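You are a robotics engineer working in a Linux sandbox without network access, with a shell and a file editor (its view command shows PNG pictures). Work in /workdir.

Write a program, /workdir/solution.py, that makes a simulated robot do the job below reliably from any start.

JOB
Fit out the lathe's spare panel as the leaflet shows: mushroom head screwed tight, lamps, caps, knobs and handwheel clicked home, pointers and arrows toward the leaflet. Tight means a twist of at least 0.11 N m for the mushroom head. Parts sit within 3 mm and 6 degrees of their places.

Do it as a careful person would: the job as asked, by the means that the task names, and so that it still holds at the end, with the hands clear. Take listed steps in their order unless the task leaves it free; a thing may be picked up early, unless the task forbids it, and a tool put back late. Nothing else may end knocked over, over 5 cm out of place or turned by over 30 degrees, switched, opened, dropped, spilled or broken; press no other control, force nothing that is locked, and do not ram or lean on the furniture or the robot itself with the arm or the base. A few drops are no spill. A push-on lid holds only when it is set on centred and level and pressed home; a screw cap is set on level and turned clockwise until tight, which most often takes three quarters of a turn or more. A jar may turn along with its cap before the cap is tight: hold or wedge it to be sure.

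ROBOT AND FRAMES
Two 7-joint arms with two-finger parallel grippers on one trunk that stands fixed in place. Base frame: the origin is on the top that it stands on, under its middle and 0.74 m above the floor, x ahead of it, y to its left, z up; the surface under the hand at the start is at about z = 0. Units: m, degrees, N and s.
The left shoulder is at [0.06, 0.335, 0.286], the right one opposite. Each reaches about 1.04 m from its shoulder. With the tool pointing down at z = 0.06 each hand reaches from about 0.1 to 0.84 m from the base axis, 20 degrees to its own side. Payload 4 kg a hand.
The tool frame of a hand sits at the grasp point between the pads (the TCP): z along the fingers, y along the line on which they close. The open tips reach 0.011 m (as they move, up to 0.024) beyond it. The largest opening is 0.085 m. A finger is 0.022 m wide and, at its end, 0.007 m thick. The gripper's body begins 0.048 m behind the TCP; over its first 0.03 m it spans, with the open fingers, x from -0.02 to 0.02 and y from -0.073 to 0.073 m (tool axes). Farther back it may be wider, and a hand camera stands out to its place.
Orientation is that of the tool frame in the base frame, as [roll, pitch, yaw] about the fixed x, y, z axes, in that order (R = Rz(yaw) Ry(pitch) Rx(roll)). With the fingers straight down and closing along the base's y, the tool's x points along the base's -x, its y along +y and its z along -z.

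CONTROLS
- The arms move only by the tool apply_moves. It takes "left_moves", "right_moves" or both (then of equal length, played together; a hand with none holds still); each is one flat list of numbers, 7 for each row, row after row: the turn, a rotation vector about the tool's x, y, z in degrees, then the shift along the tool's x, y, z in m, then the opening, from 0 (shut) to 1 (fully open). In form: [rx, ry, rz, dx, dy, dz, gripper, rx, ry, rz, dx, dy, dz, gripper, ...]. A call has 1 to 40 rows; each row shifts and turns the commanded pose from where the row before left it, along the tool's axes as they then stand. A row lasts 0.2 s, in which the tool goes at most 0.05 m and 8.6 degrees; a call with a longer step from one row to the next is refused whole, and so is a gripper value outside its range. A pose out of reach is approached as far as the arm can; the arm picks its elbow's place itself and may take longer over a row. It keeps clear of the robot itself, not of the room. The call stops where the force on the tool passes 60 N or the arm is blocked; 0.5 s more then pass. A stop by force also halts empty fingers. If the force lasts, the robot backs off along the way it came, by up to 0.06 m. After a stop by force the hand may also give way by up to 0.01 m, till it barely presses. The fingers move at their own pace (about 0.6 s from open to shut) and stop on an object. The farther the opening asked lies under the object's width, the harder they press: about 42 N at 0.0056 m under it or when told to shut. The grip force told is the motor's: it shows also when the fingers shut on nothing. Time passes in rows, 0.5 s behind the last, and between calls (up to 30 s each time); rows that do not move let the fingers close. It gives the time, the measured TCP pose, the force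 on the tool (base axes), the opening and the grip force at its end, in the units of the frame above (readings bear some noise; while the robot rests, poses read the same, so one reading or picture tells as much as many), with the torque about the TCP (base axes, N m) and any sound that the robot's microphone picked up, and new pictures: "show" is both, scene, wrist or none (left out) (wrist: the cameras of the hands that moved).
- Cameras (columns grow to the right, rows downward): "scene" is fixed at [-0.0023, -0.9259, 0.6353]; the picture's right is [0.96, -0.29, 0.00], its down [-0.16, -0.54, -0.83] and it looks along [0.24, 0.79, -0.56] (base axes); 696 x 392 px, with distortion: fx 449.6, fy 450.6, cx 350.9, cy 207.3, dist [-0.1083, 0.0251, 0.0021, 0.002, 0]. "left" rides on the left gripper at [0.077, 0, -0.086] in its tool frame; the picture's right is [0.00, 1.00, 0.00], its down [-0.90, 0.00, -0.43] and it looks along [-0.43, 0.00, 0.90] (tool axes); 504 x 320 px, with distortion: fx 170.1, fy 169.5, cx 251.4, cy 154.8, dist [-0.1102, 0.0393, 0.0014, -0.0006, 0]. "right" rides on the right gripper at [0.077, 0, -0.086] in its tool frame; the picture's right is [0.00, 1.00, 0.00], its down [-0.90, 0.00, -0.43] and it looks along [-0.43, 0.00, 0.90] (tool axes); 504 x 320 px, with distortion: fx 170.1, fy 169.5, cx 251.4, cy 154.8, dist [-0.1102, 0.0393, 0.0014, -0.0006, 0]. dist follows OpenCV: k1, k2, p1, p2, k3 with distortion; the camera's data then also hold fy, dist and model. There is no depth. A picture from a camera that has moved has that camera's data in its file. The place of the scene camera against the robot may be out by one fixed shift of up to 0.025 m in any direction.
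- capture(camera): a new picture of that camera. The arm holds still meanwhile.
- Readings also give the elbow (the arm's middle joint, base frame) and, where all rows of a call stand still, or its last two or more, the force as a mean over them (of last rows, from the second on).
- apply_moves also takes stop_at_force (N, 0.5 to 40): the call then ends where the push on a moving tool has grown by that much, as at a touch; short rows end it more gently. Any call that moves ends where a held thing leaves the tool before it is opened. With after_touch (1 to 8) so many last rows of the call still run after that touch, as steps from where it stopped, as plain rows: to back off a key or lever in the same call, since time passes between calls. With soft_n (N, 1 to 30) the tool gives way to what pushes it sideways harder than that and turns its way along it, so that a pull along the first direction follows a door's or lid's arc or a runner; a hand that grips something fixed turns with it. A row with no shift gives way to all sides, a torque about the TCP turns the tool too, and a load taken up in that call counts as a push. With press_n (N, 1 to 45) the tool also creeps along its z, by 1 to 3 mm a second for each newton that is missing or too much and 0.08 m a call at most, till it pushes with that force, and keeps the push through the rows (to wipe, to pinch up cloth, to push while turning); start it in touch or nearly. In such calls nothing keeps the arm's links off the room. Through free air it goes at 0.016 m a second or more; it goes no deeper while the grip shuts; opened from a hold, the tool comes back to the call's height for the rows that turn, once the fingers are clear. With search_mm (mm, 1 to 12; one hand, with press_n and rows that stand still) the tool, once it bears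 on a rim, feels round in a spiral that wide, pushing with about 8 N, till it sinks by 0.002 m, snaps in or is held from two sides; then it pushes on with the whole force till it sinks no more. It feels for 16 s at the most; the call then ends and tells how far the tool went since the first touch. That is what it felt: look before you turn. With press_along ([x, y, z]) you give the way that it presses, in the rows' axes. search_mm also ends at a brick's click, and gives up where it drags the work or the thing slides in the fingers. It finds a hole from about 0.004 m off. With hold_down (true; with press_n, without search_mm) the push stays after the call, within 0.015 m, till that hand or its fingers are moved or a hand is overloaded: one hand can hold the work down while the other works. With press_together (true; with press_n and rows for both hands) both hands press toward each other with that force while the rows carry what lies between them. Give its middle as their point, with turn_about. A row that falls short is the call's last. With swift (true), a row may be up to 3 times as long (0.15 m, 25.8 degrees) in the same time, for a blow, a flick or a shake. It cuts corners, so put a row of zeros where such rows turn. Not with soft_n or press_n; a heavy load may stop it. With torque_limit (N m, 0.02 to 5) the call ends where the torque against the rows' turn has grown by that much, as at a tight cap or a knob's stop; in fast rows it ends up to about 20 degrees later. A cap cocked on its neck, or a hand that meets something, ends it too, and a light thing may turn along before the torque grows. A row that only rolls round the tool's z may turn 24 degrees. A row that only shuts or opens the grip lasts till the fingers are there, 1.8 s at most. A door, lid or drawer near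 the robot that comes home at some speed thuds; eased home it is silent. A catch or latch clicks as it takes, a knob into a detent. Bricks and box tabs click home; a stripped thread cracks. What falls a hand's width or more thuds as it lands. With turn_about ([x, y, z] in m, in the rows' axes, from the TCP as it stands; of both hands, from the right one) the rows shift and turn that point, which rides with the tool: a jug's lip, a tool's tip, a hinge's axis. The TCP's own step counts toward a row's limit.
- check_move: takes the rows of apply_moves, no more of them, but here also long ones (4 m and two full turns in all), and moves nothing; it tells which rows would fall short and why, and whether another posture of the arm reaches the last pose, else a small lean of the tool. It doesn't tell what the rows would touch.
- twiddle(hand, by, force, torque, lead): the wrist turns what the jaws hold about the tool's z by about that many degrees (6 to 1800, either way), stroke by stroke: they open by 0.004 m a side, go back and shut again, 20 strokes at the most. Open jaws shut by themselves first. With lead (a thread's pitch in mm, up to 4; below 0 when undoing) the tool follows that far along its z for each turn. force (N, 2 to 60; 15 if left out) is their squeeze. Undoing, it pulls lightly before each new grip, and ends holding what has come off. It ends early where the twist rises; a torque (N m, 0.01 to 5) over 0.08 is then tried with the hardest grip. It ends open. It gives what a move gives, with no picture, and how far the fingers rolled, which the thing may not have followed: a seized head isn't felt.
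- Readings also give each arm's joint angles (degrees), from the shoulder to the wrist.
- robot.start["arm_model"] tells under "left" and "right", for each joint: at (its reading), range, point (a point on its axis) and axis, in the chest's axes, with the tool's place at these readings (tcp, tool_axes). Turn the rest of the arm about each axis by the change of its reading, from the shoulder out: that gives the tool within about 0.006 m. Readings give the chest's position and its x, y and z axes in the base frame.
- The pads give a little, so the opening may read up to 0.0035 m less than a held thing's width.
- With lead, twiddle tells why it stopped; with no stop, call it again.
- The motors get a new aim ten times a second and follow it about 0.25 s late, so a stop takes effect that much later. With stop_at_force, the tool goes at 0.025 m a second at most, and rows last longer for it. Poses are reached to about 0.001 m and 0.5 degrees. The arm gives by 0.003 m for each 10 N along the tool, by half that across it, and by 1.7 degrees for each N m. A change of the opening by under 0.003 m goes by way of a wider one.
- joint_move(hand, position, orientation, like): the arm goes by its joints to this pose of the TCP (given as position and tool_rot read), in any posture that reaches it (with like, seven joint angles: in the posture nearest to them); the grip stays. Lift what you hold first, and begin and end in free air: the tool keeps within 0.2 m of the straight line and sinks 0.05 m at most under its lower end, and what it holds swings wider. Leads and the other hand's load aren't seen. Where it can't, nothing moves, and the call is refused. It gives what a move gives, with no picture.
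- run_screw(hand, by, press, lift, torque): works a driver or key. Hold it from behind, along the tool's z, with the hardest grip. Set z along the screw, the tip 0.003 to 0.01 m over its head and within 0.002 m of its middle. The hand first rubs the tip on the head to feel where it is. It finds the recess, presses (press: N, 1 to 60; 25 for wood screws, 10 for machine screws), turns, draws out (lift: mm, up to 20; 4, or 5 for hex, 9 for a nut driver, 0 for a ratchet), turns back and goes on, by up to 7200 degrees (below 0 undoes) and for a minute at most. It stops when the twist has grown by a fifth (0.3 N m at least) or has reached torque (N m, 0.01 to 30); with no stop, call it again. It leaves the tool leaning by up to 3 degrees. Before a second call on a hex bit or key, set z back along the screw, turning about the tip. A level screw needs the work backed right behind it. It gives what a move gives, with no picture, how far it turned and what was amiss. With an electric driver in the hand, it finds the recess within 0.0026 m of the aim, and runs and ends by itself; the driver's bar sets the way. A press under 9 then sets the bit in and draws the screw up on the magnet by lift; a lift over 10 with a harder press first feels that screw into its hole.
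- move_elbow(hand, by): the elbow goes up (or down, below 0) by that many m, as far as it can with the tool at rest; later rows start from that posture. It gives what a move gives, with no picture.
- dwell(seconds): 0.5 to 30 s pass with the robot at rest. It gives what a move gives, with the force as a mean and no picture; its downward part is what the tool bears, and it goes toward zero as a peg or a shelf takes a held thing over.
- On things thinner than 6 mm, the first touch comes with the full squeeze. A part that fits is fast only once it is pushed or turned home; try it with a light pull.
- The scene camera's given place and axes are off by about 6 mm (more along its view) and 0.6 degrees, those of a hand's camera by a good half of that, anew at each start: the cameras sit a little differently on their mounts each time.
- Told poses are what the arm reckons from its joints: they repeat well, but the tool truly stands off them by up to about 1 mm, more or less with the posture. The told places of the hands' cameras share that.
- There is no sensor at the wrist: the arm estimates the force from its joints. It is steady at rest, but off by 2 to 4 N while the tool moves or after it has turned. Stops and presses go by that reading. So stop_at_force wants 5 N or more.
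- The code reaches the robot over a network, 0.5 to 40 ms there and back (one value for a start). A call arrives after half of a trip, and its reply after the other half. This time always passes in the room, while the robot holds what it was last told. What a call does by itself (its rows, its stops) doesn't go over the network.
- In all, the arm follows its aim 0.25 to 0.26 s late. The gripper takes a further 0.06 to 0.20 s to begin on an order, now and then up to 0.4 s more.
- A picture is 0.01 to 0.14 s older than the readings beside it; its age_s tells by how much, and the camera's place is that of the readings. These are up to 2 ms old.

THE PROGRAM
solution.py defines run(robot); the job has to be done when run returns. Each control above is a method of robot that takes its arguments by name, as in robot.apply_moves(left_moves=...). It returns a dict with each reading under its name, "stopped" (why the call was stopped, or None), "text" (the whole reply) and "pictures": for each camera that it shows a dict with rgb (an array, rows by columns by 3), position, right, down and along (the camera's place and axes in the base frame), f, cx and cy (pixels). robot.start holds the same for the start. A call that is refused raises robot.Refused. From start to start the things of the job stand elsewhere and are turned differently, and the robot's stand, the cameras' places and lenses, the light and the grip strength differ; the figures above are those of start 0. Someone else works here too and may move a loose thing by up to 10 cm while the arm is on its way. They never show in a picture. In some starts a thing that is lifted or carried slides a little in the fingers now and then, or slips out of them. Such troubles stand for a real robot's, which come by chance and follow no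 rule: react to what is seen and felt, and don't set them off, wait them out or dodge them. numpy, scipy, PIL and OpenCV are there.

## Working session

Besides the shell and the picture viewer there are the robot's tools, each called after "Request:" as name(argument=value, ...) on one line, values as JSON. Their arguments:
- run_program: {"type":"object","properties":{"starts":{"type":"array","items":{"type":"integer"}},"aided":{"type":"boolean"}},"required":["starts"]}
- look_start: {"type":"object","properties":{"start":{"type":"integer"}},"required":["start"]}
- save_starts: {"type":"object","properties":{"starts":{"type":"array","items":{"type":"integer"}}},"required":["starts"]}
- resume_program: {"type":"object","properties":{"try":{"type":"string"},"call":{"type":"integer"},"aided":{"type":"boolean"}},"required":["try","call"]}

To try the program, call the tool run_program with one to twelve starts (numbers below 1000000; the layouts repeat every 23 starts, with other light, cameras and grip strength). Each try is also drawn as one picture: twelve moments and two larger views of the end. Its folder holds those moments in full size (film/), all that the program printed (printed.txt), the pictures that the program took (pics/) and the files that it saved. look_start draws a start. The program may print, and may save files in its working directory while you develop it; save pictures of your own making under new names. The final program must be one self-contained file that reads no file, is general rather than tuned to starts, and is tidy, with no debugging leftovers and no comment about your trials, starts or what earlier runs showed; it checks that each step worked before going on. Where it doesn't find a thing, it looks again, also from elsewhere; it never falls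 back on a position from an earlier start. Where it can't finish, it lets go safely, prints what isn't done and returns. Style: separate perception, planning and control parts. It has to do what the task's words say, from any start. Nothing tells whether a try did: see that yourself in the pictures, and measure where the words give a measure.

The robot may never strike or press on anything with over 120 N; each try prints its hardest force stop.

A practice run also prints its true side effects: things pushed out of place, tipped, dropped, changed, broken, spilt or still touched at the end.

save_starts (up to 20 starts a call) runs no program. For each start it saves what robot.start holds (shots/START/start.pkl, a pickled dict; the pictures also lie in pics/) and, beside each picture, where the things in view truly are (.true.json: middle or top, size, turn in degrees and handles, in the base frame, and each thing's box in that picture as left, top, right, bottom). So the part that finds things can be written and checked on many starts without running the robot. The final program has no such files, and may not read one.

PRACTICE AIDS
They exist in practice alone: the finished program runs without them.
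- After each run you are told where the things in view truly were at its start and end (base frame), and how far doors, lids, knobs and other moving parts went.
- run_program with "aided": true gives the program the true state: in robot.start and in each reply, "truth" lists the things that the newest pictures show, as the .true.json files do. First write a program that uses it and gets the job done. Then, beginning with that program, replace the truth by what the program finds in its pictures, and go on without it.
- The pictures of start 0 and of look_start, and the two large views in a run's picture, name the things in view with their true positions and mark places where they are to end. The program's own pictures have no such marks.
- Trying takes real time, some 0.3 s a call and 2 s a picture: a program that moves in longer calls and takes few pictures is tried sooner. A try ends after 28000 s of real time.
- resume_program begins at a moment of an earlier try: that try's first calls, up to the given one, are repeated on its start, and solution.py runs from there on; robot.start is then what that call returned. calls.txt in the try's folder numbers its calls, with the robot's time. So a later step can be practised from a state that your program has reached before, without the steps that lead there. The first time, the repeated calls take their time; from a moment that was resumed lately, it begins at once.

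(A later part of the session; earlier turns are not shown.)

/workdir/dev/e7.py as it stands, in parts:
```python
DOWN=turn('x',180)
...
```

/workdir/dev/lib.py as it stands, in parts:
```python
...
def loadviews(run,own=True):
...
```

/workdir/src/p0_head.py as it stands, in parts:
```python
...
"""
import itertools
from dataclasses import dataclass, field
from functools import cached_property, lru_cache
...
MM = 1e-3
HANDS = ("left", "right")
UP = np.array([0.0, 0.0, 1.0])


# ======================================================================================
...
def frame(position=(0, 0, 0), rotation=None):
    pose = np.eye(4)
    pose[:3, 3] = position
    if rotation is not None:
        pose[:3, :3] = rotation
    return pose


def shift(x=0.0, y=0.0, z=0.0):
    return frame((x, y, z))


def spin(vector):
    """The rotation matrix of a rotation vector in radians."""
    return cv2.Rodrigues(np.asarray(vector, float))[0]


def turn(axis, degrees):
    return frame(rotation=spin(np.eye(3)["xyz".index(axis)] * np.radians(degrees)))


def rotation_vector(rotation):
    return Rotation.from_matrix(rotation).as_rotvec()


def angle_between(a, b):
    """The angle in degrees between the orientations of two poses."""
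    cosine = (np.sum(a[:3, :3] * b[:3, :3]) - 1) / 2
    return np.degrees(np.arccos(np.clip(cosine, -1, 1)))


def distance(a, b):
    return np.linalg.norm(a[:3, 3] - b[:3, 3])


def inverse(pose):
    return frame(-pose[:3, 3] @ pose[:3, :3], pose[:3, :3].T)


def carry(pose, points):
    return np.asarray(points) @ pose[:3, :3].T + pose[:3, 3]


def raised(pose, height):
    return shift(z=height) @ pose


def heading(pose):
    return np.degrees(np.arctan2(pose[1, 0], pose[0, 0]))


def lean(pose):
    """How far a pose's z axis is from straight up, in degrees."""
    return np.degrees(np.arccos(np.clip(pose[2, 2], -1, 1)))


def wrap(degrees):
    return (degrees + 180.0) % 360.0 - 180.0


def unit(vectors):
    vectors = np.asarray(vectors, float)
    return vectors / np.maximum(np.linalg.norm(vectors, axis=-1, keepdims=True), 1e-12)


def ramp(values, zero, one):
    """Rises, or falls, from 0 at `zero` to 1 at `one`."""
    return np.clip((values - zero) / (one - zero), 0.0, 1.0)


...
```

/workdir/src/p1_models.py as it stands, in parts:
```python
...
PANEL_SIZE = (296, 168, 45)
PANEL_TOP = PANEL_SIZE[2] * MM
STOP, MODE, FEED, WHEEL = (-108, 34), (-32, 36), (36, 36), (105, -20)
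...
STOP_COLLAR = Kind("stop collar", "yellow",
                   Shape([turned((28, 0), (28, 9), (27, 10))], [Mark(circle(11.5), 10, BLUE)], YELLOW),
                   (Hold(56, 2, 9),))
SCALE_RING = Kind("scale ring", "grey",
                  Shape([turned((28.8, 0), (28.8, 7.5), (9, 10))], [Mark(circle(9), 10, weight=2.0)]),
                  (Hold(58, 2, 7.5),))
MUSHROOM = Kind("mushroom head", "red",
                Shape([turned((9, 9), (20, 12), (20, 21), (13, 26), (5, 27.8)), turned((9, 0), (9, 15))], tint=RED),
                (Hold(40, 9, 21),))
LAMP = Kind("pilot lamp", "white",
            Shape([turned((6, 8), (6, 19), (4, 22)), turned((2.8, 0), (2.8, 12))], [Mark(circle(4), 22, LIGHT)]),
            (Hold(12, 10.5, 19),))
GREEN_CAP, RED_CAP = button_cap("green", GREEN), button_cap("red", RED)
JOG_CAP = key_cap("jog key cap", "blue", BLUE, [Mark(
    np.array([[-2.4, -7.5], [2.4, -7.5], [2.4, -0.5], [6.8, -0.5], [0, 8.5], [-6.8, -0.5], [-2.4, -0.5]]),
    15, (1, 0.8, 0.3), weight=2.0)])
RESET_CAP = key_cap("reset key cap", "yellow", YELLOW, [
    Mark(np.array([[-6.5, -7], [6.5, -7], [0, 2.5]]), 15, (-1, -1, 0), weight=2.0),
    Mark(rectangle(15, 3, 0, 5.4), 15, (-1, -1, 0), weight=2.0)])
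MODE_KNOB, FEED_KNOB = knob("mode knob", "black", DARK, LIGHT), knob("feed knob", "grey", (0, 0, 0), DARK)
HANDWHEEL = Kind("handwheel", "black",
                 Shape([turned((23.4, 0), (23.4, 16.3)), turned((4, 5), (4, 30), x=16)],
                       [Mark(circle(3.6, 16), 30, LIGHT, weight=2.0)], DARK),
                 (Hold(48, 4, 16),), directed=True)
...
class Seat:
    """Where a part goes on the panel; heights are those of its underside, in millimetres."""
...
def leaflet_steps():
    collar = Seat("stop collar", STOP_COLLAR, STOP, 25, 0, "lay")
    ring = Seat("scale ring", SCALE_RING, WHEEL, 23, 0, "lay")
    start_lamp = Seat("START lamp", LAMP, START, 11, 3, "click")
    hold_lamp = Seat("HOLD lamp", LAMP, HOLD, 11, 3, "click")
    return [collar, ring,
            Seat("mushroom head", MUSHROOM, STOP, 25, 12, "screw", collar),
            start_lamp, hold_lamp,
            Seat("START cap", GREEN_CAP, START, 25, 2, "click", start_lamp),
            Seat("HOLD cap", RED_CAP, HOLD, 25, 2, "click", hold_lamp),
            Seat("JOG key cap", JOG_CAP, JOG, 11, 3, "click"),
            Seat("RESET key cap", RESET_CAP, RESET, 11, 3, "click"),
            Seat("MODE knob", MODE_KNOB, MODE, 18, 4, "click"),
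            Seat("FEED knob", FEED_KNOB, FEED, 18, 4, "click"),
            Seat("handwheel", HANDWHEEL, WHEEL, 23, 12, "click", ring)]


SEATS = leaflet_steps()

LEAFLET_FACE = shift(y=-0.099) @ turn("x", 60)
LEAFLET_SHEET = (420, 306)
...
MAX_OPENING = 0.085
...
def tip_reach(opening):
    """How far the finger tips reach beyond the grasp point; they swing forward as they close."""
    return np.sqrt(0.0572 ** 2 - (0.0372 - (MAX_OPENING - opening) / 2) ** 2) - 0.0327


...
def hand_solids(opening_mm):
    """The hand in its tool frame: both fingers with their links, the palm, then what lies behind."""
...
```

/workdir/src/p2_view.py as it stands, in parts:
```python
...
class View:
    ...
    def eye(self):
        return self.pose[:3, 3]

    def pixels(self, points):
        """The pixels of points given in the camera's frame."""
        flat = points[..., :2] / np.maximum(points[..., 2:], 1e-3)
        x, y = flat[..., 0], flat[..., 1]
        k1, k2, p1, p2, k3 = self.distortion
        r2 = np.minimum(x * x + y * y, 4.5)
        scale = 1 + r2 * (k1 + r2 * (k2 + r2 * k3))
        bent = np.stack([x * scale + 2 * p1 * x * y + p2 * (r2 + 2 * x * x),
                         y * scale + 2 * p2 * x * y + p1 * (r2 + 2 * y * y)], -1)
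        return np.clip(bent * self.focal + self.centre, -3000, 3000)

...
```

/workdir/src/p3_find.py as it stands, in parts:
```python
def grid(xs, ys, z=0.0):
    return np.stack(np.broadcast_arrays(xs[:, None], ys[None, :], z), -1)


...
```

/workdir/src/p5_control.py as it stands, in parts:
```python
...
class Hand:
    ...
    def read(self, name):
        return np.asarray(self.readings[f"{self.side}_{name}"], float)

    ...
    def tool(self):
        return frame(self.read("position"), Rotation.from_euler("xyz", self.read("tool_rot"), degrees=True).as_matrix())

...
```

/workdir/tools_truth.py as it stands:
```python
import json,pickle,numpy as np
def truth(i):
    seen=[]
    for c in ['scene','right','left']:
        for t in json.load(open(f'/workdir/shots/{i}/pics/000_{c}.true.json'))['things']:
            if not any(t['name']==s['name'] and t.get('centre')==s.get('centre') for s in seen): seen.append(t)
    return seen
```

```bash
cd /workdir && cat dev/t2.py; cat dev/t3.py; grep -n "snap\|=====\|press_n" runs/008_start0/log.txt | cut -c1-200 | sed -n 4,22p; python3 -c "
from dev.lib import *
V,M=loadviews('008')
for v in V[7:13]: print(v.index,v.tool[:3,3],[t['centre'] for t in v.truth if 'mush' in t['name']])
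"
```

```text
from dev.lib import *
from scipy.optimize import minimize
M={h:Mount() for h in HANDS}
V=sum([oldviews(r,M) for r in ('004_start0','005_start0')],[]); V7=oldviews('007_start0',M); V6=oldviews('006_start0',M)
p,M['right'].pose=pickle.load(open('dev/cal0.pkl','rb'))
LV=[v for v in V+V7 if v.hand=='left' and v.tool[2,2]<-.7 and len(Edges(v,PANEL,p).points)>250]
q,s=calibrate(LV[::2],p); print(len(LV),show(q),show(M['left'].pose@inverse(CAMERA_IN_TOOL)),s)
for v in V+V7:
    if v.tool[2,2]<-.7 and Edges(v,PANEL,p).lengths.sum()>500:
        q,s,l=fit_pose([v],PANEL,lambda x:slide(p,x),[.0005]*3+[.001],(2.5,1.5)); v.tool=p@inverse(q)@v.tool
def ridge(w,back,sh,tipw,tip): return np.array([[-w,-back],[w,-back],[w,sh],[tipw,tip],[-tipw,tip],[-w,sh]])
def arrow(w,b,m,hw,t): return np.array([[-w,-b],[w,-b],[w,m],[hw,m],[0,t],[-hw,m],[-w,m]])
T=lambda x,y,a:frame((x,y,0))@turn('z',a)
knob=lambda tint,st:(lambda r,h,w,b,sh,tw,t,lw,l0,l1:Shape([turned((r,0),(r,h)),prism(ridge(w,b,sh,tw,t),5,26)],[Mark(rectangle(lw,l1-l0,0,(l0+l1)/2),26,tint)],st))
J={'mk':(knob(LIGHT,DARK),[17,11,6,16,7,1.5,17,3,-1,16],T(.387,-.547,79)),
'fk':(knob(DARK,(0,0,0)),[17,11,6,16,7,1.5,17,3,-1,16],T(.356,-.371,116)),
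'hw':(lambda r,h,pr,px:Shape([turned((r,0),(r,h)),turned((pr,5),(pr,30),x=px)],[],(0,0,0)),[24,18,4.5,16],T(.259,-.462,5)),
'sr':(lambda r,h,ri:Shape([turned((r,0),(r,h),(ri,10))],[Mark(circle(ri),10,DARK)]),[29,6,8.7],T(.368,-.449,0)),
'sc':(lambda r,h,ri:Shape([turned((r,0),(r,h),(ri,10))],[Mark(circle(ri),10)],YELLOW),[28,8,11],T(.469,.061,0)),
'mh':(lambda rs,h0,h1,h2,h3,r:Shape([turned((rs,h0),(r,h1),(r,h2),(13,h3),(5,27.8)),turned((rs,0),(rs,15))],[],RED),[9,10,13,21,25.5,20],T(.302,.032,0)),
'bc':(lambda r,h:Shape([turned((r,0),(r,h-1),(r-1,h))],[],GREEN),[15,29.3],T(.416,.227,0)),
'pl':(lambda r,h0,h1,rt,rp:Shape([turned((r,h0),(r,h1),(rt,22)),turned((rp,0),(rp,12))],[Mark(circle(rt),22,LIGHT)]),[6,8,18,4,3],T(.353,.169,0)),
'jk':(lambda a,w,b,m,hw,t:Shape([np.vstack([at_height(rectangle(22,22),0),at_height(rectangle(a,a),15)])],[Mark(arrow(w,b,m,hw,t),15,(1,.8,.3))],BLUE),[21,2.3,7.5,0,6.5,8],T(.138,-.135,-32)),
'rk':(lambda a,w,b,t,bw,b0,b1:Shape([np.vstack([at_height(rectangle(22,22),0),at_height(rectangle(a,a),15)])],[Mark(np.array([[-w,-b],[w,-b],[0,t]]),15,(-1,-1,0)),Mark(rectangle(bw,b1-b0,0,(b0+b1)/2),15,(-1,-1,0))],YELLOW),[21,7,7,3,15,4,7],T(.404,-.168,-173)),
'stop':(lambda r,h,r2,h2:Shape([turned((r,0),(r,h)),turned((r2,0),(r2,h2-1),(r2-1,h2))]),[10.3,12,5,24],p@shift(-.108,.034)),
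'wheel':(lambda r,h,r2,h2:Shape([turned((r,0),(r,h)),turned((r2,0),(r2,h2-1),(r2-1,h2))]),[8,10,4,22],p@shift(.105,-.020))}
def sc(views,sh,poses):
    a=b=0
    for v,q in zip(views,poses):
        e=Edges(v,sh,q); g=-(sample(v.slopes[0],e.pixels,cv2.INTER_CUBIC)*e.normals[:,:1]+sample(v.slopes[1],e.pixels,cv2.INTER_CUBIC)*e.normals[:,1:])
        a+=(np.sqrt(edge_strength(g,e.tints)+1)*e.lengths).sum(); b+=e.lengths.sum()
    return a/b
ims=[]
box=Shape([prism(rectangle(296,168),-45,0)]); hid=lambda P,e:box.hides(carry(inverse(p),P),carry(inverse(p),e))
for k,(f,x0,pose) in J.items():
    if len(sys.argv)>1 and k not in sys.argv: continue
    x=np.array(x0,float); sh=f(*x)
    vs=[v for v in V+[w for w in V7 if w.tag in(k+'0',k+'1') or k in('jk','rk')] if v.sees(carry(pose,sh.corners)).mean()>.9 and hid(carry(pose,sh.corners+[0,0,.001]),v.eye).mean()<.4]
    vs=sorted(vs,key=lambda v:np.linalg.norm(v.eye-pose[:3,3]))[:7]
    for it in range(2):
        pose,s,l=fit_pose(vs,sh,lambda z,q=pose:slide(q,z),[.002,.002,1e-6,.1],(4,2.5,1.5))
        poses=[fit_pose([v],sh,lambda z:slide(pose,z),[.0002,.0002,.0001,1e-5],(2,1.5))[0] for v in vs]
        for i in range(len(x)):
            ds=np.arange(-3,4)*(.5 if it==0 else .2); val=[sc(vs,f(*(x+d*np.eye(len(x))[i])),poses) for d in ds]; x[i]+=ds[np.argmax(val)]
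        sh=f(*x)
    print(k,x,show(pose if len(k)==2 else inverse(p)@pose),round(s,2))
    el=np.argsort([unit(v.eye-pose[:3,3])[2] for v in vs])
    ims+=[crop(vs[i],sh,poses[i],200) for i in (el[0],el[-1])]
sheet(ims,8)
from dev.lib import *
M={h:Mount() for h in HANDS}
V=oldviews('004_start0',M); V6=oldviews('006_start0',M)
p,M['right'].pose=pickle.load(open('dev/cal0.pkl','rb'))
Lf=frame((.572,-.225,0))@turn('z',-81)
def rect(v,y0,ang):
    B=Lf@shift(y=y0)@turn('x',ang); a=np.arange(-230,230)*MM; b=np.arange(330,-20,-1)*MM
    P=carry(B,np.stack(np.broadcast_arrays(a[None],b[:,None],0),-1)); uv=v.project(P)
    return np.where(sample(v.open_sky,uv)[...,None]>0,sample(v.rgb,uv),np.nan)
import warnings; warnings.simplefilter('ignore')
best=[]
for y0 in np.arange(-.100,-.089,.002):
    for ang in (56,58,60,62,64):
        A=np.log([rect(v,y0,ang)[40:320:2,30:430:2].mean(2) for v in V]); A-=np.nanpercentile(A,80,axis=(1,2),keepdims=True); best.append((np.nanmean(np.nanstd(A,0)),y0,ang))
print(sorted(best)[:3]); _,y0,ang=min(best)
im=np.nan_to_num(np.nanmedian([rect(v,y0,ang) for v in V],0))[...,::-1].astype(np.uint8).copy()
for x in range(30,460,50):
    for y in range(30,350,50): cv2.circle(im,(x,y),1,(255,0,255),-1)
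# pole seen from the side (x-z plane), and bench from above
def plane(v,P): 
    im=(255*(sample(v.rgb,v.project(P))/255)**.6)[...,::-1].astype(np.uint8).copy()
    for x in range(30,460,50):
        for y in range(30,350,50): cv2.circle(im,(x,y),3 if (x,y)==(230,330) else 1,(255,0,255),-1)
    return im
a=np.arange(-230,230)*MM; b=np.arange(330,-20,-1)*MM
i2=plane(V6[4],np.stack(np.broadcast_arrays(2*a[None],0,2*b[:,None]),-1))
i3=plane(V6[7],np.stack(np.broadcast_arrays(a[None],0,b[:,None]),-1))
i4=plane(V6[6],np.stack(np.broadcast_arrays(2*b[:,None]-.2,-2*a[None],0),-1))
i5=plane(V6[6],np.stack(np.broadcast_arrays(b[:,None]-.2,-a[None],0.1),-1))
i6=plane(V[0],np.stack(np.broadcast_arrays(3*b[:,None],-3*a[None],0),-1))
print(V6[4].eye,V6[7].eye,V6[6].eye)
sheet([im,i2,i3,i4,i5,i6],3)
66:===== START lamp zero at TCP z 80.0
72:#64 107.5 apply l n8 {'press_n': 8} [250.1 -87.4  82.7] [-179.9, -0.1, -89.9] F [-2.22, 3.38, 5.43] Mz 0.12 w 12.0 [56, 37, -15, 102, 13, 43, 13]  {'heard': 'snap'}
73:#65 109.7 apply l n8 {'press_n': 12} [250.1 -87.4  82.7] [-179.9, -0.1, -89.9] F [-2.25, 5.16, 11.65] Mz 0.13 w 12.0 [56, 37, -15, 102, 13, 43, 13]  
74:#66 111.8 apply l n8 {'press_n': 16} [250.1 -87.4  82.6] [-179.9, -0.1, -90.0] F [-2.4, 6.15, 15.76] Mz 0.16 w 12.0 [56, 37, -15, 102, 13, 43, 13]  
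75:#67 113.8 apply l n8 {'press_n': 22} [250.1 -87.4  82.5] [-179.9, -0.1, -90.0] F [-3.42, 8.14, 21.31] Mz 0.19 w 12.0 [56, 37, -15, 102, 13, 43, 13]  
76:#68 115.3 apply l n5 {'press_n': 1} [250.1 -87.4  82.7] [-180.0, -0.1, -89.9] F [-2.22, 2.98, 3.14] Mz 0.23 w 12.0 [56, 37, -15, 102, 13, 43, 13]  
91:===== START cap zero at TCP z 78.7
95:#85 139.2 apply l n17 {'stop_at_force': 6} [250.  -87.9  79.2] [180.0, 0.0, -90.3] F [3.7, 0.8, -3.1] Mz -0.21 w 30.0 [55, 38, -16, 101, 14, 43, 12] STOP stopped in row 17 (left hand): the force on
97:#87 142.2 apply l n8 {'press_n': 8} [250.  -87.8  79.2] [-179.8, 0.0, -90.3] F [3.33, 3.36, 8.07] Mz -0.23 w 30.0 [55, 38, -16, 102, 15, 42, 12]  
98:#88 144.3 apply l n8 {'press_n': 12} [250.  -87.8  79.2] [-179.7, -0.1, -90.3] F [1.54, 2.53, 11.62] Mz -0.18 w 30.0 [55, 38, -16, 102, 15, 42, 12]  
99:#89 146.4 apply l n8 {'press_n': 16} [250.  -87.8  79.2] [-179.6, 0.0, -90.3] F [0.3, 3.26, 15.34] Mz -0.01 w 30.0 [55, 38, -16, 102, 15, 42, 12]  
100:#90 148.6 apply l n8 {'press_n': 22} [250.  -87.8  79.1] [-179.7, 0.0, -90.3] F [-0.56, 4.76, 21.62] Mz 0.08 w 30.0 [55, 38, -16, 102, 15, 42, 12]  
101:#91 150.7 apply l n8 {'press_n': 30} [250.  -87.7  79.1] [-179.7, 0.0, -90.3] F [-1.53, 6.02, 29.5] Mz 0.05 w 30.0 [55, 38, -16, 102, 15, 42, 12]  
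102:#92 152.2 apply l n5 {'press_n': 1} [250.  -87.7  79.1] [-179.9, 0.0, -90.3] F [1.69, -1.02, 4.19] Mz 0.02 w 30.0 [55, 38, -16, 102, 15, 42, 12]  
117:===== JOG key cap zero at TCP z 72.2
123:#111 176.0 apply l n8 {'press_n': 8} [ 249.8 -195.3   73.6] [179.9, -0.2, -89.7] F [1.05, 2.81, 4.79] Mz 0.07 w 21.9 [61, 48, -16, 80, 15, 54, 9]  
124:#112 178.1 apply l n8 {'press_n': 12} [ 250.3 -195.2   72.7] [-179.9, 0.1, -89.7] F [1.09, 4.19, 11.05] Mz 0.03 w 21.9 [61, 48, -16, 80, 15, 54, 9]  {'heard': 'snap'}
125:#113 180.2 apply l n8 {'press_n': 16} [ 250.3 -195.2   72.7] [-179.9, 0.0, -89.7] F [0.98, 5.23, 15.84] Mz 0.02 w 21.9 [61, 48, -16, 80, 15, 54, 9]  
126:#114 182.3 apply l n8 {'press_n': 22} [ 250.3 -195.4   72.7] [-179.8, 0.3, -89.7] F [-0.19, 8.17, 21.66] Mz -0.03 w 21.9 [61, 49, -16, 79, 15, 54, 8]  
7 [ 0.33 -0.09  0.1 ] [[0.302, 0.032, 0.014]]
8 [ 0.33 -0.09  0.07] [[0.302, 0.032, 0.014]]
9 [ 0.33 -0.09  0.13] [[0.302, 0.032, 0.014]]
10 [0.3  0.03 0.07] [[0.241, -0.022, 0.014]]
11 [0.3  0.03 0.03] [[0.241, -0.022, 0.014]]
12 [0.3  0.03 0.13] [[0.241, -0.022, 0.014]]
```

```bash
cd /workdir && python3 - <<'EOF'
import re
p='src/p0_head.py'; s=open(p).read()
s+='''

class Solid:
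    """An obstacle: a box that is widened by `radius` about its upright and padded all round by `pad`."""

    def __init__(self, pose, half, radius=0.0, pad=0.0):
        self.back, self.half, self.radius, self.pad = inverse(pose), np.asarray(half, float), radius, pad
        extent = np.abs(pose[:3, :3]) @ (self.half + [radius, radius, 0]) + pad
        self.low, self.high = pose[:3, 3] - extent, pose[:3, 3] + extent

    def gaps(self, points):
        """The distances of points from the surface, below zero inside."""
        x, y, z = np.moveaxis(np.abs(carry(self.back, points)) - self.half, -1, 0)
        across = np.hypot(np.maximum(x, 0), np.maximum(y, 0)) + np.minimum(np.maximum(x, y), 0) - self.radius
        return np.hypot(np.maximum(across, 0), np.maximum(z, 0)) + np.minimum(np.maximum(across, z), 0) - self.pad


def block(pose, low, high, pad=0.0):
    return Solid(pose @ frame(np.add(low, high) / 2), np.subtract(high, low) / 2, pad=pad)


def drum(pose, radius, height):
    return Solid(pose @ shift(z=height / 2), (0, 0, height / 2), radius)


def capsule(start, end, radius):
    half = np.subtract(end, start) / 2
    rotation = spin(unit(np.cross(UP, half)) * np.arccos(np.clip(unit(half)[2], -1, 1)))
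    return Solid(frame(start + half, rotation), (0, 0, np.linalg.norm(half)), pad=radius)


def gaps(points, solids):
    return np.min([solid.gaps(points) for solid in solids], axis=0)


def clearance(centres, radii, solids, most=0.02):
    """The least gap between some spheres and the solids, counted up to `most`."""
    low, high = centres - (radii + most)[:, None], centres + (radii + most)[:, None]
    lowest, highest = low.min(0), high.max(0)
    for solid in solids:
        if np.all(lowest < solid.high) and np.all(highest > solid.low):
            near = np.all((low < solid.high) & (high > solid.low), axis=1)
            most = np.min(solid.gaps(centres[near]) - radii[near], initial=most)
    return most


def screened(points, eye, solids):
    """Which points the solids hide from the eye."""
    hidden = np.zeros(len(points), bool)
    shares = np.linspace(0.06, 0.97, 20)[:, None, None] ** 2
    low, high = np.minimum(points, eye), np.maximum(points, eye)
    for solid in solids:
        near = np.flatnonzero(~hidden & np.all((low < solid.high) & (high > solid.low), axis=1))
        if len(near):
            hidden[near] = solid.gaps(points[near] + shares * (eye - points[near])).min(0) < 0
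    return hidden
'''
s=s.replace('UP = np.array([0.0, 0.0, 1.0])\n','UP = np.array([0.0, 0.0, 1.0])\nDOWN = np.diag([1.0, -1.0, -1.0, 1.0])\n')
s=s.replace('import itertools\n','import copy\nimport itertools\n')
open(p,'w').write(s)
p='src/p1_models.py'; s=open(p).read()
s=s.replace('Seat("mushroom head", MUSHROOM, STOP, 25, 12, "screw", collar)','Seat("mushroom head", MUSHROOM, STOP, 25, 14.2, "screw", collar)')
s=s.replace('SEATS = leaflet_steps()\n','SEATS = leaflet_steps()\nTHREAD_PITCH, THREAD_LENGTH = 1.5, 4.6\n')
open(p,'w').write(s)
p='src/p2_view.py'; s=open(p).read()
s=s.replace('''    def pixels(self, points):''','''    def moved(self, tool):
        """The same field of view from another pose of the hand."""
        other = copy.copy(self)
        other.tool = tool
        return other

    def pixels(self, points):''')
open(p,'w').write(s)
EOF
cat > src/p3z_bench.py <<'EOF'


@dataclass(eq=False)
class Part:
    kind: Kind
    pose: np.ndarray
    certainty: float = 1.0
    seen_from: float = 1.0   # the distance of the camera that gave the pose

    @property
    def centre(self):
        return carry(self.pose, UP * self.kind.height / 2)

    @property
    def solid(self):
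        radius, height = self.kind.radius, self.kind.height
        if self.kind.square:
            return block(self.pose, (-radius, -radius, 0), (radius, radius, height))
        return drum(self.pose, radius, height)


class Bench:
    """What is known of the things on the bench."""

    TOP = block(np.eye(4), (-2, -2, -1), (2, 2, 0))
    TRUNK = [drum(np.eye(4), 0.05, 0.085), block(np.eye(4), (-0.1, -0.03, 0.08), (0.068, 0.03, 0.108)),
             capsule((-0.01, 0, 0.1), (-0.21, 0, 0.9), 0.03)]

    def __init__(self):
        self.panel = self.leaflet = None
        self.loose, self.fitted, self.clutter = [], {}, []

    @property
    def panel_box(self):
        return block(self.panel, np.multiply(PANEL_SIZE, (-0.5, -0.5, -1)) * MM, np.multiply(PANEL_SIZE, (0.5, 0.5, 0)) * MM)

    def furniture(self):
        """The large things: the robot's trunk, the panel, the wall behind it and the leaflet."""
        solids = list(self.TRUNK)
        if self.panel is not None:
            solids += [self.panel_box, block(self.panel, (-2, 0.445, -1), (2, 1, 2))]
        if self.leaflet is not None:
            width, height = np.multiply(LEAFLET_SHEET, MM)
            solids += [block(self.leaflet @ LEAFLET_FACE, (-width / 2, 0, -0.004), (width / 2, height, 0), pad=0.006),
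                       block(self.leaflet, (-width / 2, -0.02, 0), (width / 2, 0.1, 0.12), pad=0.006)]
        elif self.panel is not None:
            solids += [block(self.panel @ shift(y=0.11, z=-PANEL_TOP) @ turn("x", 60), (-0.3, 0, -0.2), (0.3, 0.31, 0))]
        return solids

    def posts(self, apart_from=None):
        places = {seat.place: seat for seat in reversed(SEATS) if seat.place != apart_from}
        return [drum(seat.pose(self.panel, 0), 0.006 if seat.kind.square else 0.01, seat.entry * MM)
                for seat in places.values()] if self.panel is not None else []

    def things(self, part=None, seat=None):
        """The small things, less the given part and less the post of the given seat."""
        parts = [other for other in self.loose + list(self.fitted.values()) if other is not part]
        return [other.solid for other in parts] + self.clutter + self.posts(seat and seat.place)

    def floor(self):
        """Points all over the stretch of bench where parts may lie."""
        points = carry(self.panel, grid(np.arange(-0.56, 0.57, 0.02), np.arange(-0.32, 0.33, 0.02), 0.008 - PANEL_TOP))
        return points[gaps(points, self.furniture()) > 0.005]

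    def hides_panel(self, points, eye):
        return screened(points, eye, [part.solid for part in self.fitted.values()])
EOF
cat > src/p4a_arm.py <<'EOF'


# ======================================================================================
# Planning
# ======================================================================================

class Arm:
    """The kinematics of one arm, built from the robot's own description of it."""

    def __init__(self, model, chest):
        self.zero, self.limits = np.radians(model["at"]), np.radians(model["range"])
        self.points = carry(chest, model["point"])
        self.axes = unit(np.array(model["axis"]) @ chest[:3, :3].T)
        self.tool = chest @ frame(model["tcp"], Rotation.from_matrix(np.transpose(model["tool_axes"])).as_matrix())
        self.base = self.points[1] * [1, 1, 0]
        self.wrist = carry(inverse(self.tool), self.points[5])
        self.sense = np.sign(self.axes[0, 2])

    def chain(self, joints):
        """The joints' points and axes and the tool's pose."""
        rotation, offset = np.eye(3), np.zeros(3)
        points, axes = np.empty((7, 3)), np.empty((7, 3))
        for index, angle in enumerate(joints - self.zero):
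            points[index], axes[index] = rotation @ self.points[index] + offset, rotation @ self.axes[index]
            rotation = rotation @ spin(self.axes[index] * angle)
            offset = points[index] - rotation @ self.points[index]
        return points, axes, frame(offset, rotation) @ self.tool

    def solve(self, goal, joints, free=(1,) * 7):
        """The nearest joint angles that bring the tool to the goal, or None."""
        for _ in range(15):
            points, axes, tool = self.chain(joints)
            error = np.r_[goal[:3, 3] - tool[:3, 3], 0.3 * rotation_vector(goal[:3, :3] @ tool[:3, :3].T)]
            if np.linalg.norm(error) < 0.5 * MM:
                inside = np.all((joints > self.limits[:, 0] + 0.02) & (joints < self.limits[:, 1] - 0.02))
                return joints if inside else None
            jacobian = np.c_[np.cross(axes, tool[:3, 3] - points), 0.3 * axes].T * free
            step = jacobian.T @ np.linalg.solve(jacobian @ jacobian.T + 1e-4 * np.eye(6), error)
            joints = joints + step / max(1.0, np.abs(step).max() / 0.5)
        return None

    def stance(self, tool):
        """A tool pose as radius, bearing, height, twist against the bearing, and two angles of lean."""
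        x, y, z = tool[:3, 3] - self.base
        swing = unit(np.cross(tool[:3, 2], UP)) * np.arccos(np.clip(-tool[2, 2], -1, 1))
        bearing, yaw = np.degrees(np.arctan2(y, x)), heading(spin(-swing) @ tool[:3, :3])
        return np.r_[np.hypot(x, y), bearing, z, wrap(yaw - bearing), carry(turn("z", -bearing), swing)[:2]]

    def pose(self, radius, bearing, height, twist, *swing):
        """The tool pose of a stance."""
        leaning = frame((radius, 0, height), spin(np.r_[swing or (0, 0), 0]))
        return frame(self.base) @ turn("z", bearing) @ leaning @ turn("z", twist) @ DOWN

    def upright(self, tool):
        """The joint angles for a tool pose with the elbow straight up, or None."""
        _, bearing, _, twist = self.stance(tool)[:4]
        guess = np.radians([self.sense * bearing, 30, 0, 95, 0, 55, self.sense * twist])
        return self.solve(tool, guess, free=(1, 1, 0, 1, 1, 1, 1))

    def strain(self, tool):
        """A cost that grows toward the ends of the arm's reach and of the wrist's turn."""
        span = np.linalg.norm(carry(tool, self.wrist) - self.points[1])
        _, bearing, _, twist = np.abs(self.stance(tool)[:4])
        if not 0.258 < span < 0.722 or twist > 160 or bearing > 125:
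            return np.inf
        return 3 * ramp(span, 0.33, 0.258) ** 2 + 3 * ramp(span, 0.64, 0.722) ** 2 + twist / 200 + 3 * ramp(twist, 110, 160)

    def links(self, joints):
        """Spheres along the upper arm and the forearm."""
        shoulder, elbow, wrist = self.chain(joints)[0][[1, 3, 5]]
        return np.vstack([np.linspace(shoulder, elbow, 8)[2:], np.linspace(elbow, wrist, 7)[1:]]), np.full(12, 0.065)

    def column(self):
        return [drum(frame(self.base), 0.049, 0.25), capsule(self.points[1] - 0.02 * UP, self.points[1], 0.075)]

    def solids(self, joints):
        points, _, tool = self.chain(joints)
        return self.column() + [capsule(points[1], points[3], 0.065), capsule(points[3], points[5], 0.065),
                                block(tool, (-0.045, -0.06, -0.33), (0.08, 0.06, 0.01), pad=0.02)]


@lru_cache(maxsize=None)
def hand_spheres(opening_mm):
    """Points all over the hand in its tool frame, each with the margin that it keeps."""
    centres, radii = [], []
    for index, solid in enumerate(hand_solids(opening_mm)):
        spacing, margin = (4, 1) if index < 2 else (9, 2.5) if index < 6 else (16, 4)
        points = []
        for corners in solid[ConvexHull(solid).simplices]:
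            count = int(np.ptp(corners, axis=0).max() / spacing) + 1
            shares = [(a, b, count - a - b) for a in range(count + 1) for b in range(count + 1 - a)]
            points.append(np.array(shares) / count @ corners)
        points = np.vstack([solid] + points)
        points = points[np.unique(np.round(points / spacing), axis=0, return_index=True)[1]]
        centres.append(points * MM)
        radii.append(np.full(len(points), margin * MM))
    return np.vstack(centres), np.concatenate(radii)


def hand_room(tool, opening, solids, load=None):
    """The clearance of a hand, and of the points of its load, from the solids."""
    centres, radii = hand_spheres(round(opening / MM))
    if load is not None:
        centres, radii = np.vstack([centres, load]), np.r_[radii, np.zeros(len(load))]
    return clearance(carry(tool, centres), radii, solids)


def straight(start, goal, step, degrees=7.0):
    """The poses after `start` on the straight way to `goal`."""
    vector = rotation_vector(start[:3, :3].T @ goal[:3, :3])
    count = int(np.ceil(max(distance(start, goal) / step, angle_between(start, goal) / degrees, 1)))
    return [frame(start[:3, 3] + share * (goal[:3, 3] - start[:3, 3]), start[:3, :3] @ spin(share * vector))
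            for share in np.arange(1, count + 1) / count]


def cheapest(options, least, extra, bound=np.inf):
    """The lowest total of `least` and `extra` under the bound, with its option; `extra` is slow to work out."""
    best = None
    for cost, option in sorted(((least(option), option) for option in options), key=lambda pair: pair[0]):
        if cost >= bound:
            break
        cost += extra(option)
        if cost < bound:
            bound, best = cost, option
    return (np.inf, None) if best is None else (bound, best)
EOF
cat > src/p4b_plan.py <<'EOF'


@dataclass(frozen=True)
class Grip:
    """A way of holding a part: the hand leans about its closing line and stands aside along its pads."""
    hold: Hold
    tilt: float
    aside: float
    play: float              # the gap between each open finger and the part

    @property
    def width(self):
        return self.hold.width * MM

    @property
    def opening(self):
        return self.width + 2 * self.play * MM

    @property
    def bearing_length(self):
        """How many millimetres of the part's height the pads bear on."""
        tilt = np.radians(self.tilt)
        return self.hold.top - self.hold.bottom - 11 * abs(np.sin(tilt)) + self.aside * np.tan(tilt)

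    @property
    def cost(self):
        return (self.hold.cost + abs(self.tilt) / 6 + (self.aside / 4) ** 2 + (7 - self.play) / 3
                + 4 * ramp(self.bearing_length, 5.5, 3))

    def tool(self, direction):
        """The tool's pose in the part's frame."""
        tips = np.array([self.aside, 0, self.hold.bottom + 11 * abs(np.sin(np.radians(self.tilt)))]) * MM
        return turn("z", direction) @ frame(tips) @ DOWN @ turn("y", self.tilt) @ shift(z=-tip_reach(self.width))


def grips(kind):
    every = itertools.product(kind.holds, (0, 10, -10, 20, -20, 30, -30, 42, -42), (0, 4, -4, 7, -7), (7, 3))
    usable = [grip for grip in itertools.starmap(Grip, every) if grip.bearing_length >= 3]
    return sorted(usable, key=lambda grip: grip.cost)


@dataclass
class Plan:
    """One carry of a part, to its seat or, with no seat, to a handier spot on the bench."""
    side: str
    part: Part
    grip: Grip
    grasp: np.ndarray        # the tool's pose in the part's frame
    target: np.ndarray
    seat: Seat = None


HOVER = 0.055
HIGH = 0.34


class Planner:
    """Chooses grips, viewpoints and ways through the air that keep clear of everything known."""

    def __init__(self, bench, readings):
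        chest = frame(readings["chest position"], np.transpose(readings["chest axes"]))
        self.arms = {side: Arm(readings["arm_model"][side], chest) for side in HANDS}
        self.bench, self.readings = bench, readings

    def joints(self, side):
        return np.radians(self.readings[f"{side}_joint angles"])

    def parking(self, side):
        """Where an idle hand waits: as far out to its own side as the wall allows."""
        arm = self.arms[side]
        poses = [arm.pose(0.42, np.sign(arm.base[1]) * bearing, HIGH, 0) for bearing in (60, 45, 30, 15, 0, -15)]
        return next((pose for pose in poses if hand_room(pose, MAX_OPENING, self.bench.furniture()) > 0.019), poses[-1])

    def surroundings(self, side, other_parked=False):
        """All that an arm must keep clear of, apart from the small things."""
        other = HANDS[1 - HANDS.index(side)]
        joints = self.arms[other].upright(self.parking(other)) if other_parked else self.joints(other)
        return [Bench.TOP] + self.bench.furniture() + self.arms[side].column() + self.arms[other].solids(joints)

    def screens(self):
        """The large things that block a camera's sight of the bench."""
        return self.bench.furniture() + [solid for arm in self.arms.values() for solid in arm.column()]

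    def admits(self, side, tool, solids, opening=MAX_OPENING, margin=0.01):
        arm = self.arms[side]
        if arm.strain(tool) == np.inf or hand_room(tool, opening, solids) < margin:
            return False
        joints = arm.upright(tool)
        return joints is not None and clearance(*arm.links(joints), solids) > 0.01

    def ways(self, side, start, goal):
        """Ways that go up, across and down: straight, round the arm's base, or drawn in toward it."""
        arm = self.arms[side]
        first, last = arm.stance(start), arm.stance(goal)
        wound = arm.sense * np.degrees(self.joints(side)[6])
        first[3] = wound + wrap(first[3] - wound)
        lowest = max(first[2], last[2])
        for height in [lowest] + [level for level in (0.11, 0.135, 0.16, 0.23, HIGH) if level > lowest + 0.005]:
            first[2] = last[2] = height
            leave, arrive = arm.pose(*first), arm.pose(*last)
            for drawn_in in (None, 0.0, 0.08, 0.16):
                poses = []
                for share in np.linspace(0, 1, 161):
                    stance = first + share * (last - first)
                    stance[0] -= (drawn_in or 0.0) * min(1, 5 * share, 5 - 5 * share)
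                    poses.append(arm.pose(*stance))
                    if drawn_in is None:
                        poses[-1][:3, 3] = leave[:3, 3] + share * (arrive[:3, 3] - leave[:3, 3])
                across = [leave]
                for pose, following in zip(poses[1:], poses[2:]):
                    if distance(across[-1], following) > 0.035 or angle_between(across[-1], following) > 8:
                        across.append(pose)
                yield straight(start, leave, 0.03) + across[1:] + [arrive] + straight(arrive, goal, 0.025)

    def routes(self, side, start, goal, opening, load=None):
        """Those ways on which the arm stays within its limits and touches nothing."""
        arm, large = self.arms[side], self.surroundings(side)
        solids = large + self.bench.things()
        needed = min(0.012, *(hand_room(end, opening, solids, load) - MM for end in (start, goal)))
        needed_by_links = min(0.01, clearance(*arm.links(self.joints(side)), large) - MM)
        for way in self.ways(side, start, goal):
            joints = self.joints(side)
            for pose in way:
                joints = arm.solve(pose, joints)
                if (joints is None or hand_room(pose, opening, solids, load) < needed
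                        or clearance(*arm.links(joints), large) < needed_by_links):
                    break
            else:
                yield way

    def straightening(self, side, tool, opening):
        """Postures that lead clear of everything to the one with the elbow straight up; none if there is no such way."""
        arm, joints = self.arms[side], self.joints(side)
        goal, solids = arm.upright(tool), self.surroundings(side) + self.bench.things()
        if goal is None:
            return []
        for posture in np.linspace(joints, goal, 24):
            if min(hand_room(arm.chain(posture)[2], opening, solids), clearance(*arm.links(posture), solids)) < 0.015:
                return []
        return list(np.linspace(joints, goal, int(np.abs(goal - joints).max() / np.radians(45)) + 2)[1:])

    def tightness(self, side, tool, grip, solids):
        """A cost for how little room a hand has as it comes down to a pose and works its fingers there."""
        if min(hand_room(tool, opening, solids) for opening in (grip.opening, grip.width)) < 0:
            return np.inf
        room = min(hand_room(raised(tool, lift), grip.opening, solids) for lift in (0.004, 0.015, 0.035))
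        if room < 0 or not all(self.admits(side, raised(tool, lift), solids, grip.opening, 0) for lift in (0, HOVER)):
            return np.inf
        return 5 * ramp(room, 0.005, 0) ** 2

    def carry_plan(self, side, part, target, seat, shunned, bound):
        """The cheapest plan for one hand to bring a part to the target, and its cost."""
        arm, large = self.arms[side], self.surroundings(side, other_parked=True)
        ends = [(part.pose, large + self.bench.things(part)), (target, large + self.bench.things(part, seat))]
        best = None

        def direction(grip, chosen, limit):
            def least(angle):
                tools = [pose @ grip.tool(angle) for pose, _ in chosen]
                repeats = sum(distance(tool, old) < 0.012 and angle_between(tool, old) < 35 for tool in tools for old in shunned)
                return sum(map(arm.strain, tools)) + 4 * repeats

            def extra(angle):
                return sum(self.tightness(side, pose @ grip.tool(angle), grip, solids) for pose, solids in chosen)

            return cheapest(grip.hold.headings, least, extra, limit)

        for grip in itertools.takewhile(lambda grip: grip.cost < bound, grips(part.kind)):
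            if seat and part.kind.directed:
                cost, taking = direction(grip, ends, bound - grip.cost)
                leaving = taking
            else:
                cost, taking = direction(grip, ends[:1], bound - grip.cost)
                more, leaving = direction(grip, ends[1:], bound - grip.cost - cost) if cost < np.inf else (0, None)
                cost += more
            if grip.cost + cost < bound:
                bound = grip.cost + cost
                best = Plan(side, part, grip, grip.tool(taking), target @ turn("z", leaving - taking), seat)
        return bound, best

    def free_spot(self, side, part):
        """A pose on open bench, within easy reach of this arm and, where possible, of the other."""
        points = self.bench.floor()
        local = carry(inverse(self.bench.panel), points)
        points = points[(np.abs(local[:, 0]) < 0.42) & (np.abs(local[:, 1]) < 0.2)]
        score = 6 * ramp(gaps(points, self.screens() + self.bench.things(part)) - part.kind.radius, 0, 0.07)
        for name, arm in self.arms.items():
            score += (8 if name == side else 2) * ramp(np.abs(np.linalg.norm(points - arm.base, axis=1) - 0.48), 0.24, 0.14)
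        return frame(points[np.argmax(score - np.linalg.norm(points - part.centre, axis=1))] * [1, 1, 0])

    def plan(self, part, seat, busy_side, shunned):
        """The best plan to seat a part, else one to set it down where it is easier to take, else None."""
        best, bound = None, 30.0
        for direct, side in itertools.product((True, False), sorted(HANDS, key=lambda side: side != busy_side)):
            surcharge = (0 if side == busy_side else 1.0) + (0 if direct else 8.0)
            if surcharge < bound:
                target = seat.pose(self.bench.panel) if direct else self.free_spot(side, part)
                cost, plan = self.carry_plan(side, part, target, seat if direct else None, shunned, bound - surcharge)
                if plan:
                    best, bound = plan, cost + surcharge
        return best

    def calibration_poses(self, side):
        """Poses over the panel that differ widely in the turn of the hand."""
        arm, solids = self.arms[side], self.surroundings(side, other_parked=True) + self.bench.things()
        spots = carry(self.bench.panel, grid(np.arange(-0.2, 0.21, 0.02), np.arange(-0.1, 0.05, 0.02))).reshape(-1, 3)
        costs = (np.linalg.norm(spots - carry(self.bench.panel, (-0.02, -0.02, 0)), axis=1)
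                 + ramp(np.abs(np.linalg.norm(spots - arm.base, axis=1) - 0.48), 0.17, 0.5))
        radius, bearing = arm.stance(frame(spots[np.argmin(costs)]) @ DOWN)[:2]
        sense = np.sign(arm.sense * self.joints(side)[6]) or 1
        poses = [arm.pose(radius, bearing, 0.135, sense * twist) for twist in (110, 40, -40, -110)]
        return [pose for pose in poses if self.admits(side, pose, solids)]

    def viewpoints(self, height):
        """Poses of either hand from which to look over the bench."""
        chosen = []
        for side, arm in self.arms.items():
            solids = self.surroundings(side, other_parked=True)
            for radius, bearing, twist in itertools.product((0.29, 0.42, 0.55, 0.66), range(-100, 101, 20), (-90, 0, 90)):
                pose = arm.pose(radius, bearing, height, twist)
                x, y, _ = carry(inverse(self.bench.panel), pose[:3, 3])
                if abs(x) < 0.55 and -0.3 < y < 0.25 and self.admits(side, pose, solids, margin=0.015):
                    chosen.append((side, pose))
        return chosen
EOF
cat > dev/t7.py <<'EOF'
from dev.lib import *
from tools_truth import truth
NAMES={'stop collar':STOP_COLLAR,'scale ring':SCALE_RING,'mushroom head':MUSHROOM,'pilot lamp':LAMP,'button cap':GREEN_CAP,'mode knob':MODE_KNOB,'feed knob':FEED_KNOB,'jog key cap':JOG_CAP,'reset key cap':RESET_CAP,'handwheel':HANDWHEEL}
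for i in map(int,sys.argv[1:]):
    s=pickle.load(open(f'shots/{i}/start.pkl','rb')); T=truth(i); b=Bench()
    P=lambda t:frame([*t['centre'][:2],0])@turn('z',t['yaw'])
    N=[t for t in T if t['name']=='notebook']
    if i==16: b.panel=frame((.547,.003,.045))@turn('z',180)
    elif N: b.panel=frame((N[0]['centre'][0]-.3256,N[0]['centre'][1]-.5,.045))@turn('z',-90)
    else: print(i,'no notebook'); continue
    b.leaflet=P([t for t in T if t['name']=='leaflet'][0]); b.loose=[Part(NAMES[t['name']],P(t)) for t in T if t['name'] in NAMES]
    pl=Planner(b,s); side='left'; out=[]; t0=time.time()
    for seat in SEATS:
        k=GREEN_CAP if seat.kind is RED_CAP else seat.kind
        ps=[p for p in b.loose if p.kind is k]
        if ps:
            p=pl.plan(ps[0],seat,side,[])
            if p is None: out.append(f'NONE:{seat.label}{ps[0].centre[:2]}')
            else:
                side=p.side; g=p.grip; out.append(side[0].upper()+(f't{g.tilt}' if g.tilt else '')+(f'a{g.aside}' if g.aside else '')+('p' if g.play<7 else '')+('h' if g.hold.cost else '')+('' if p.seat else 'STAGE'))
            b.loose.remove(ps[0])
        else: out.append('-')
        b.fitted[seat]=Part(seat.kind,seat.pose(b.panel))
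    print(i,b.panel[:2,3],' '.join(out),round(time.time()-t0,1),[len(pl.calibration_poses(h)) for h in HANDS],flush=True)
EOF
python3 -m dev.t7 $(seq 0 2 22) > /tmp/a.txt & python3 -m dev.t7 $(seq 1 2 22); wait; cat /tmp/a.txt
```

```text
1 [0.29 0.  ] NONE:stop collar[ 0.12 -0.02] NONE:scale ring[ 0.49 -0.3 ] NONE:mushroom head[0.35 0.35] NONE:START lamp[0.11 0.23] NONE:HOLD lamp[0.16 0.33] NONE:START cap[0.46 0.27] NONE:HOLD cap[0.32 0.43] NONE:JOG key cap[ 0.4  -0.17] NONE:RESET key cap[ 0.23 -0.22] NONE:MODE knob[ 0.11 -0.17] NONE:FEED knob[ 0.38 -0.29] NONE:handwheel[ 0.21 -0.43] 274.3 [0, 0]
Still running in the background as job /tmp/bash_jobs.1000/3673599b4b6a (pid 1980).
```

```bash
cd /workdir && kill -- -$(cat /tmp/bash_jobs.1000/3673599b4b6a/pid); sed -i 's/np.linspace(shoulder, elbow, 8)\[2:\], np.linspace(elbow, wrist, 7)\[1:\]\]), np.full(12, 0.065)/np.linspace(shoulder, elbow, 8)[3:], np.linspace(elbow, wrist, 7)[1:]]), np.full(11, 0.065)/' src/p4a_arm.py; export OMP_NUM_THREADS=1; timeout 300 python3 -m dev.t7 $(seq 0 2 22) > /tmp/a.txt & timeout 300 python3 -m dev.t7 $(seq 1 2 22); wait; cat /tmp/a.txt
```

```text
1 [0.29 0.  ] Lt-10 R L Rt-10 Rt-20a-4 L L R L L R Lt20 6.3 [4, 4]
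3 no notebook
5 [0.29 0.  ] L R Rt10 R L L Rt-10a4 L R Lt-10h L L 5.7 [4, 4]
7 [ 0.29 -0.2 ] L Rt-10 L L L R R L Rt-10 L Rt-20h Rt-30 6.7 [4, 4]
9 [0.29 0.  ] L R Rt-10 L Lt-10 Ra4 R Lt-10a4 L Lt10 L L 5.1 [4, 4]
11 [0.29 0.  ] L L L R Rt-10 R R L L L R Lt10 3.0 [4, 4]
13 no notebook
15 no notebook
17 [0.29 0.  ] R Lt-10 Rt-10 R Rt10 R R L La4 R Lt10 R 5.8 [4, 4]
19 [ 0.29 -0.2 ] R Rt-10 R R L L L Lt-20 Lt-20STAGE Lt-30 R Rt-10 11.2 [4, 4]
21 [ 0.29 -0.2 ] L Lt42a7 Lt-10 L L L L L Lt-10 R R Rt-10 2.9 [4, 4]
0 [ 0.29 -0.2 ] L Rt-10 R R La-7 L R L L R Rh Rt-20 8.7 [4, 4]
2 [ 0.24 -0.15] L Lt20a4 R R R L L L Rt-30 R Lt-20h Rt-30 26.2 [4, 4]
4 [ 0.29 -0.1 ] Rt-10 Lt10a4 R - - R R R L R Rt-42a-4h Rt-10 8.3 [4, 4]
6 [ 0.29 -0.1 ] R L L L La-4 L L R Lt-10 R L Lt10 3.0 [4, 4]
8 no notebook
10 [ 0.29 -0.1 ] L R L R R R R L L Lt-20h L Lt10 11.2 [4, 4]
12 [0.29 0.  ] L Lt-10a-4 Rt-20 R L R R L R R L L 3.2 [4, 4]
14 [ 0.24 -0.15] R Lt10 L - - R L Rt-10 Lt10 R Rt-30 Rt-42a-4 10.4 [4, 4]
16 [0.55 0.  ] Rt20a4 R Rt30 L L Lt10 L L La-4 L L L 2.2 [4, 4]
18 [0.19 0.  ] R R R R L R Rt10 Rt-20 La4 L L Lt-10 4.5 [4, 4]
20 [ 0.29 -0.1 ] L R R R Ra4 Rt-10 R Rt-30 R Rt-10 Lt20 Rt-10 3.5 [4, 4]
22 [ 0.24 -0.05] Rt-10 L Lt-10 L L L R L R L L Lt20 3.0 [4, 4]
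```

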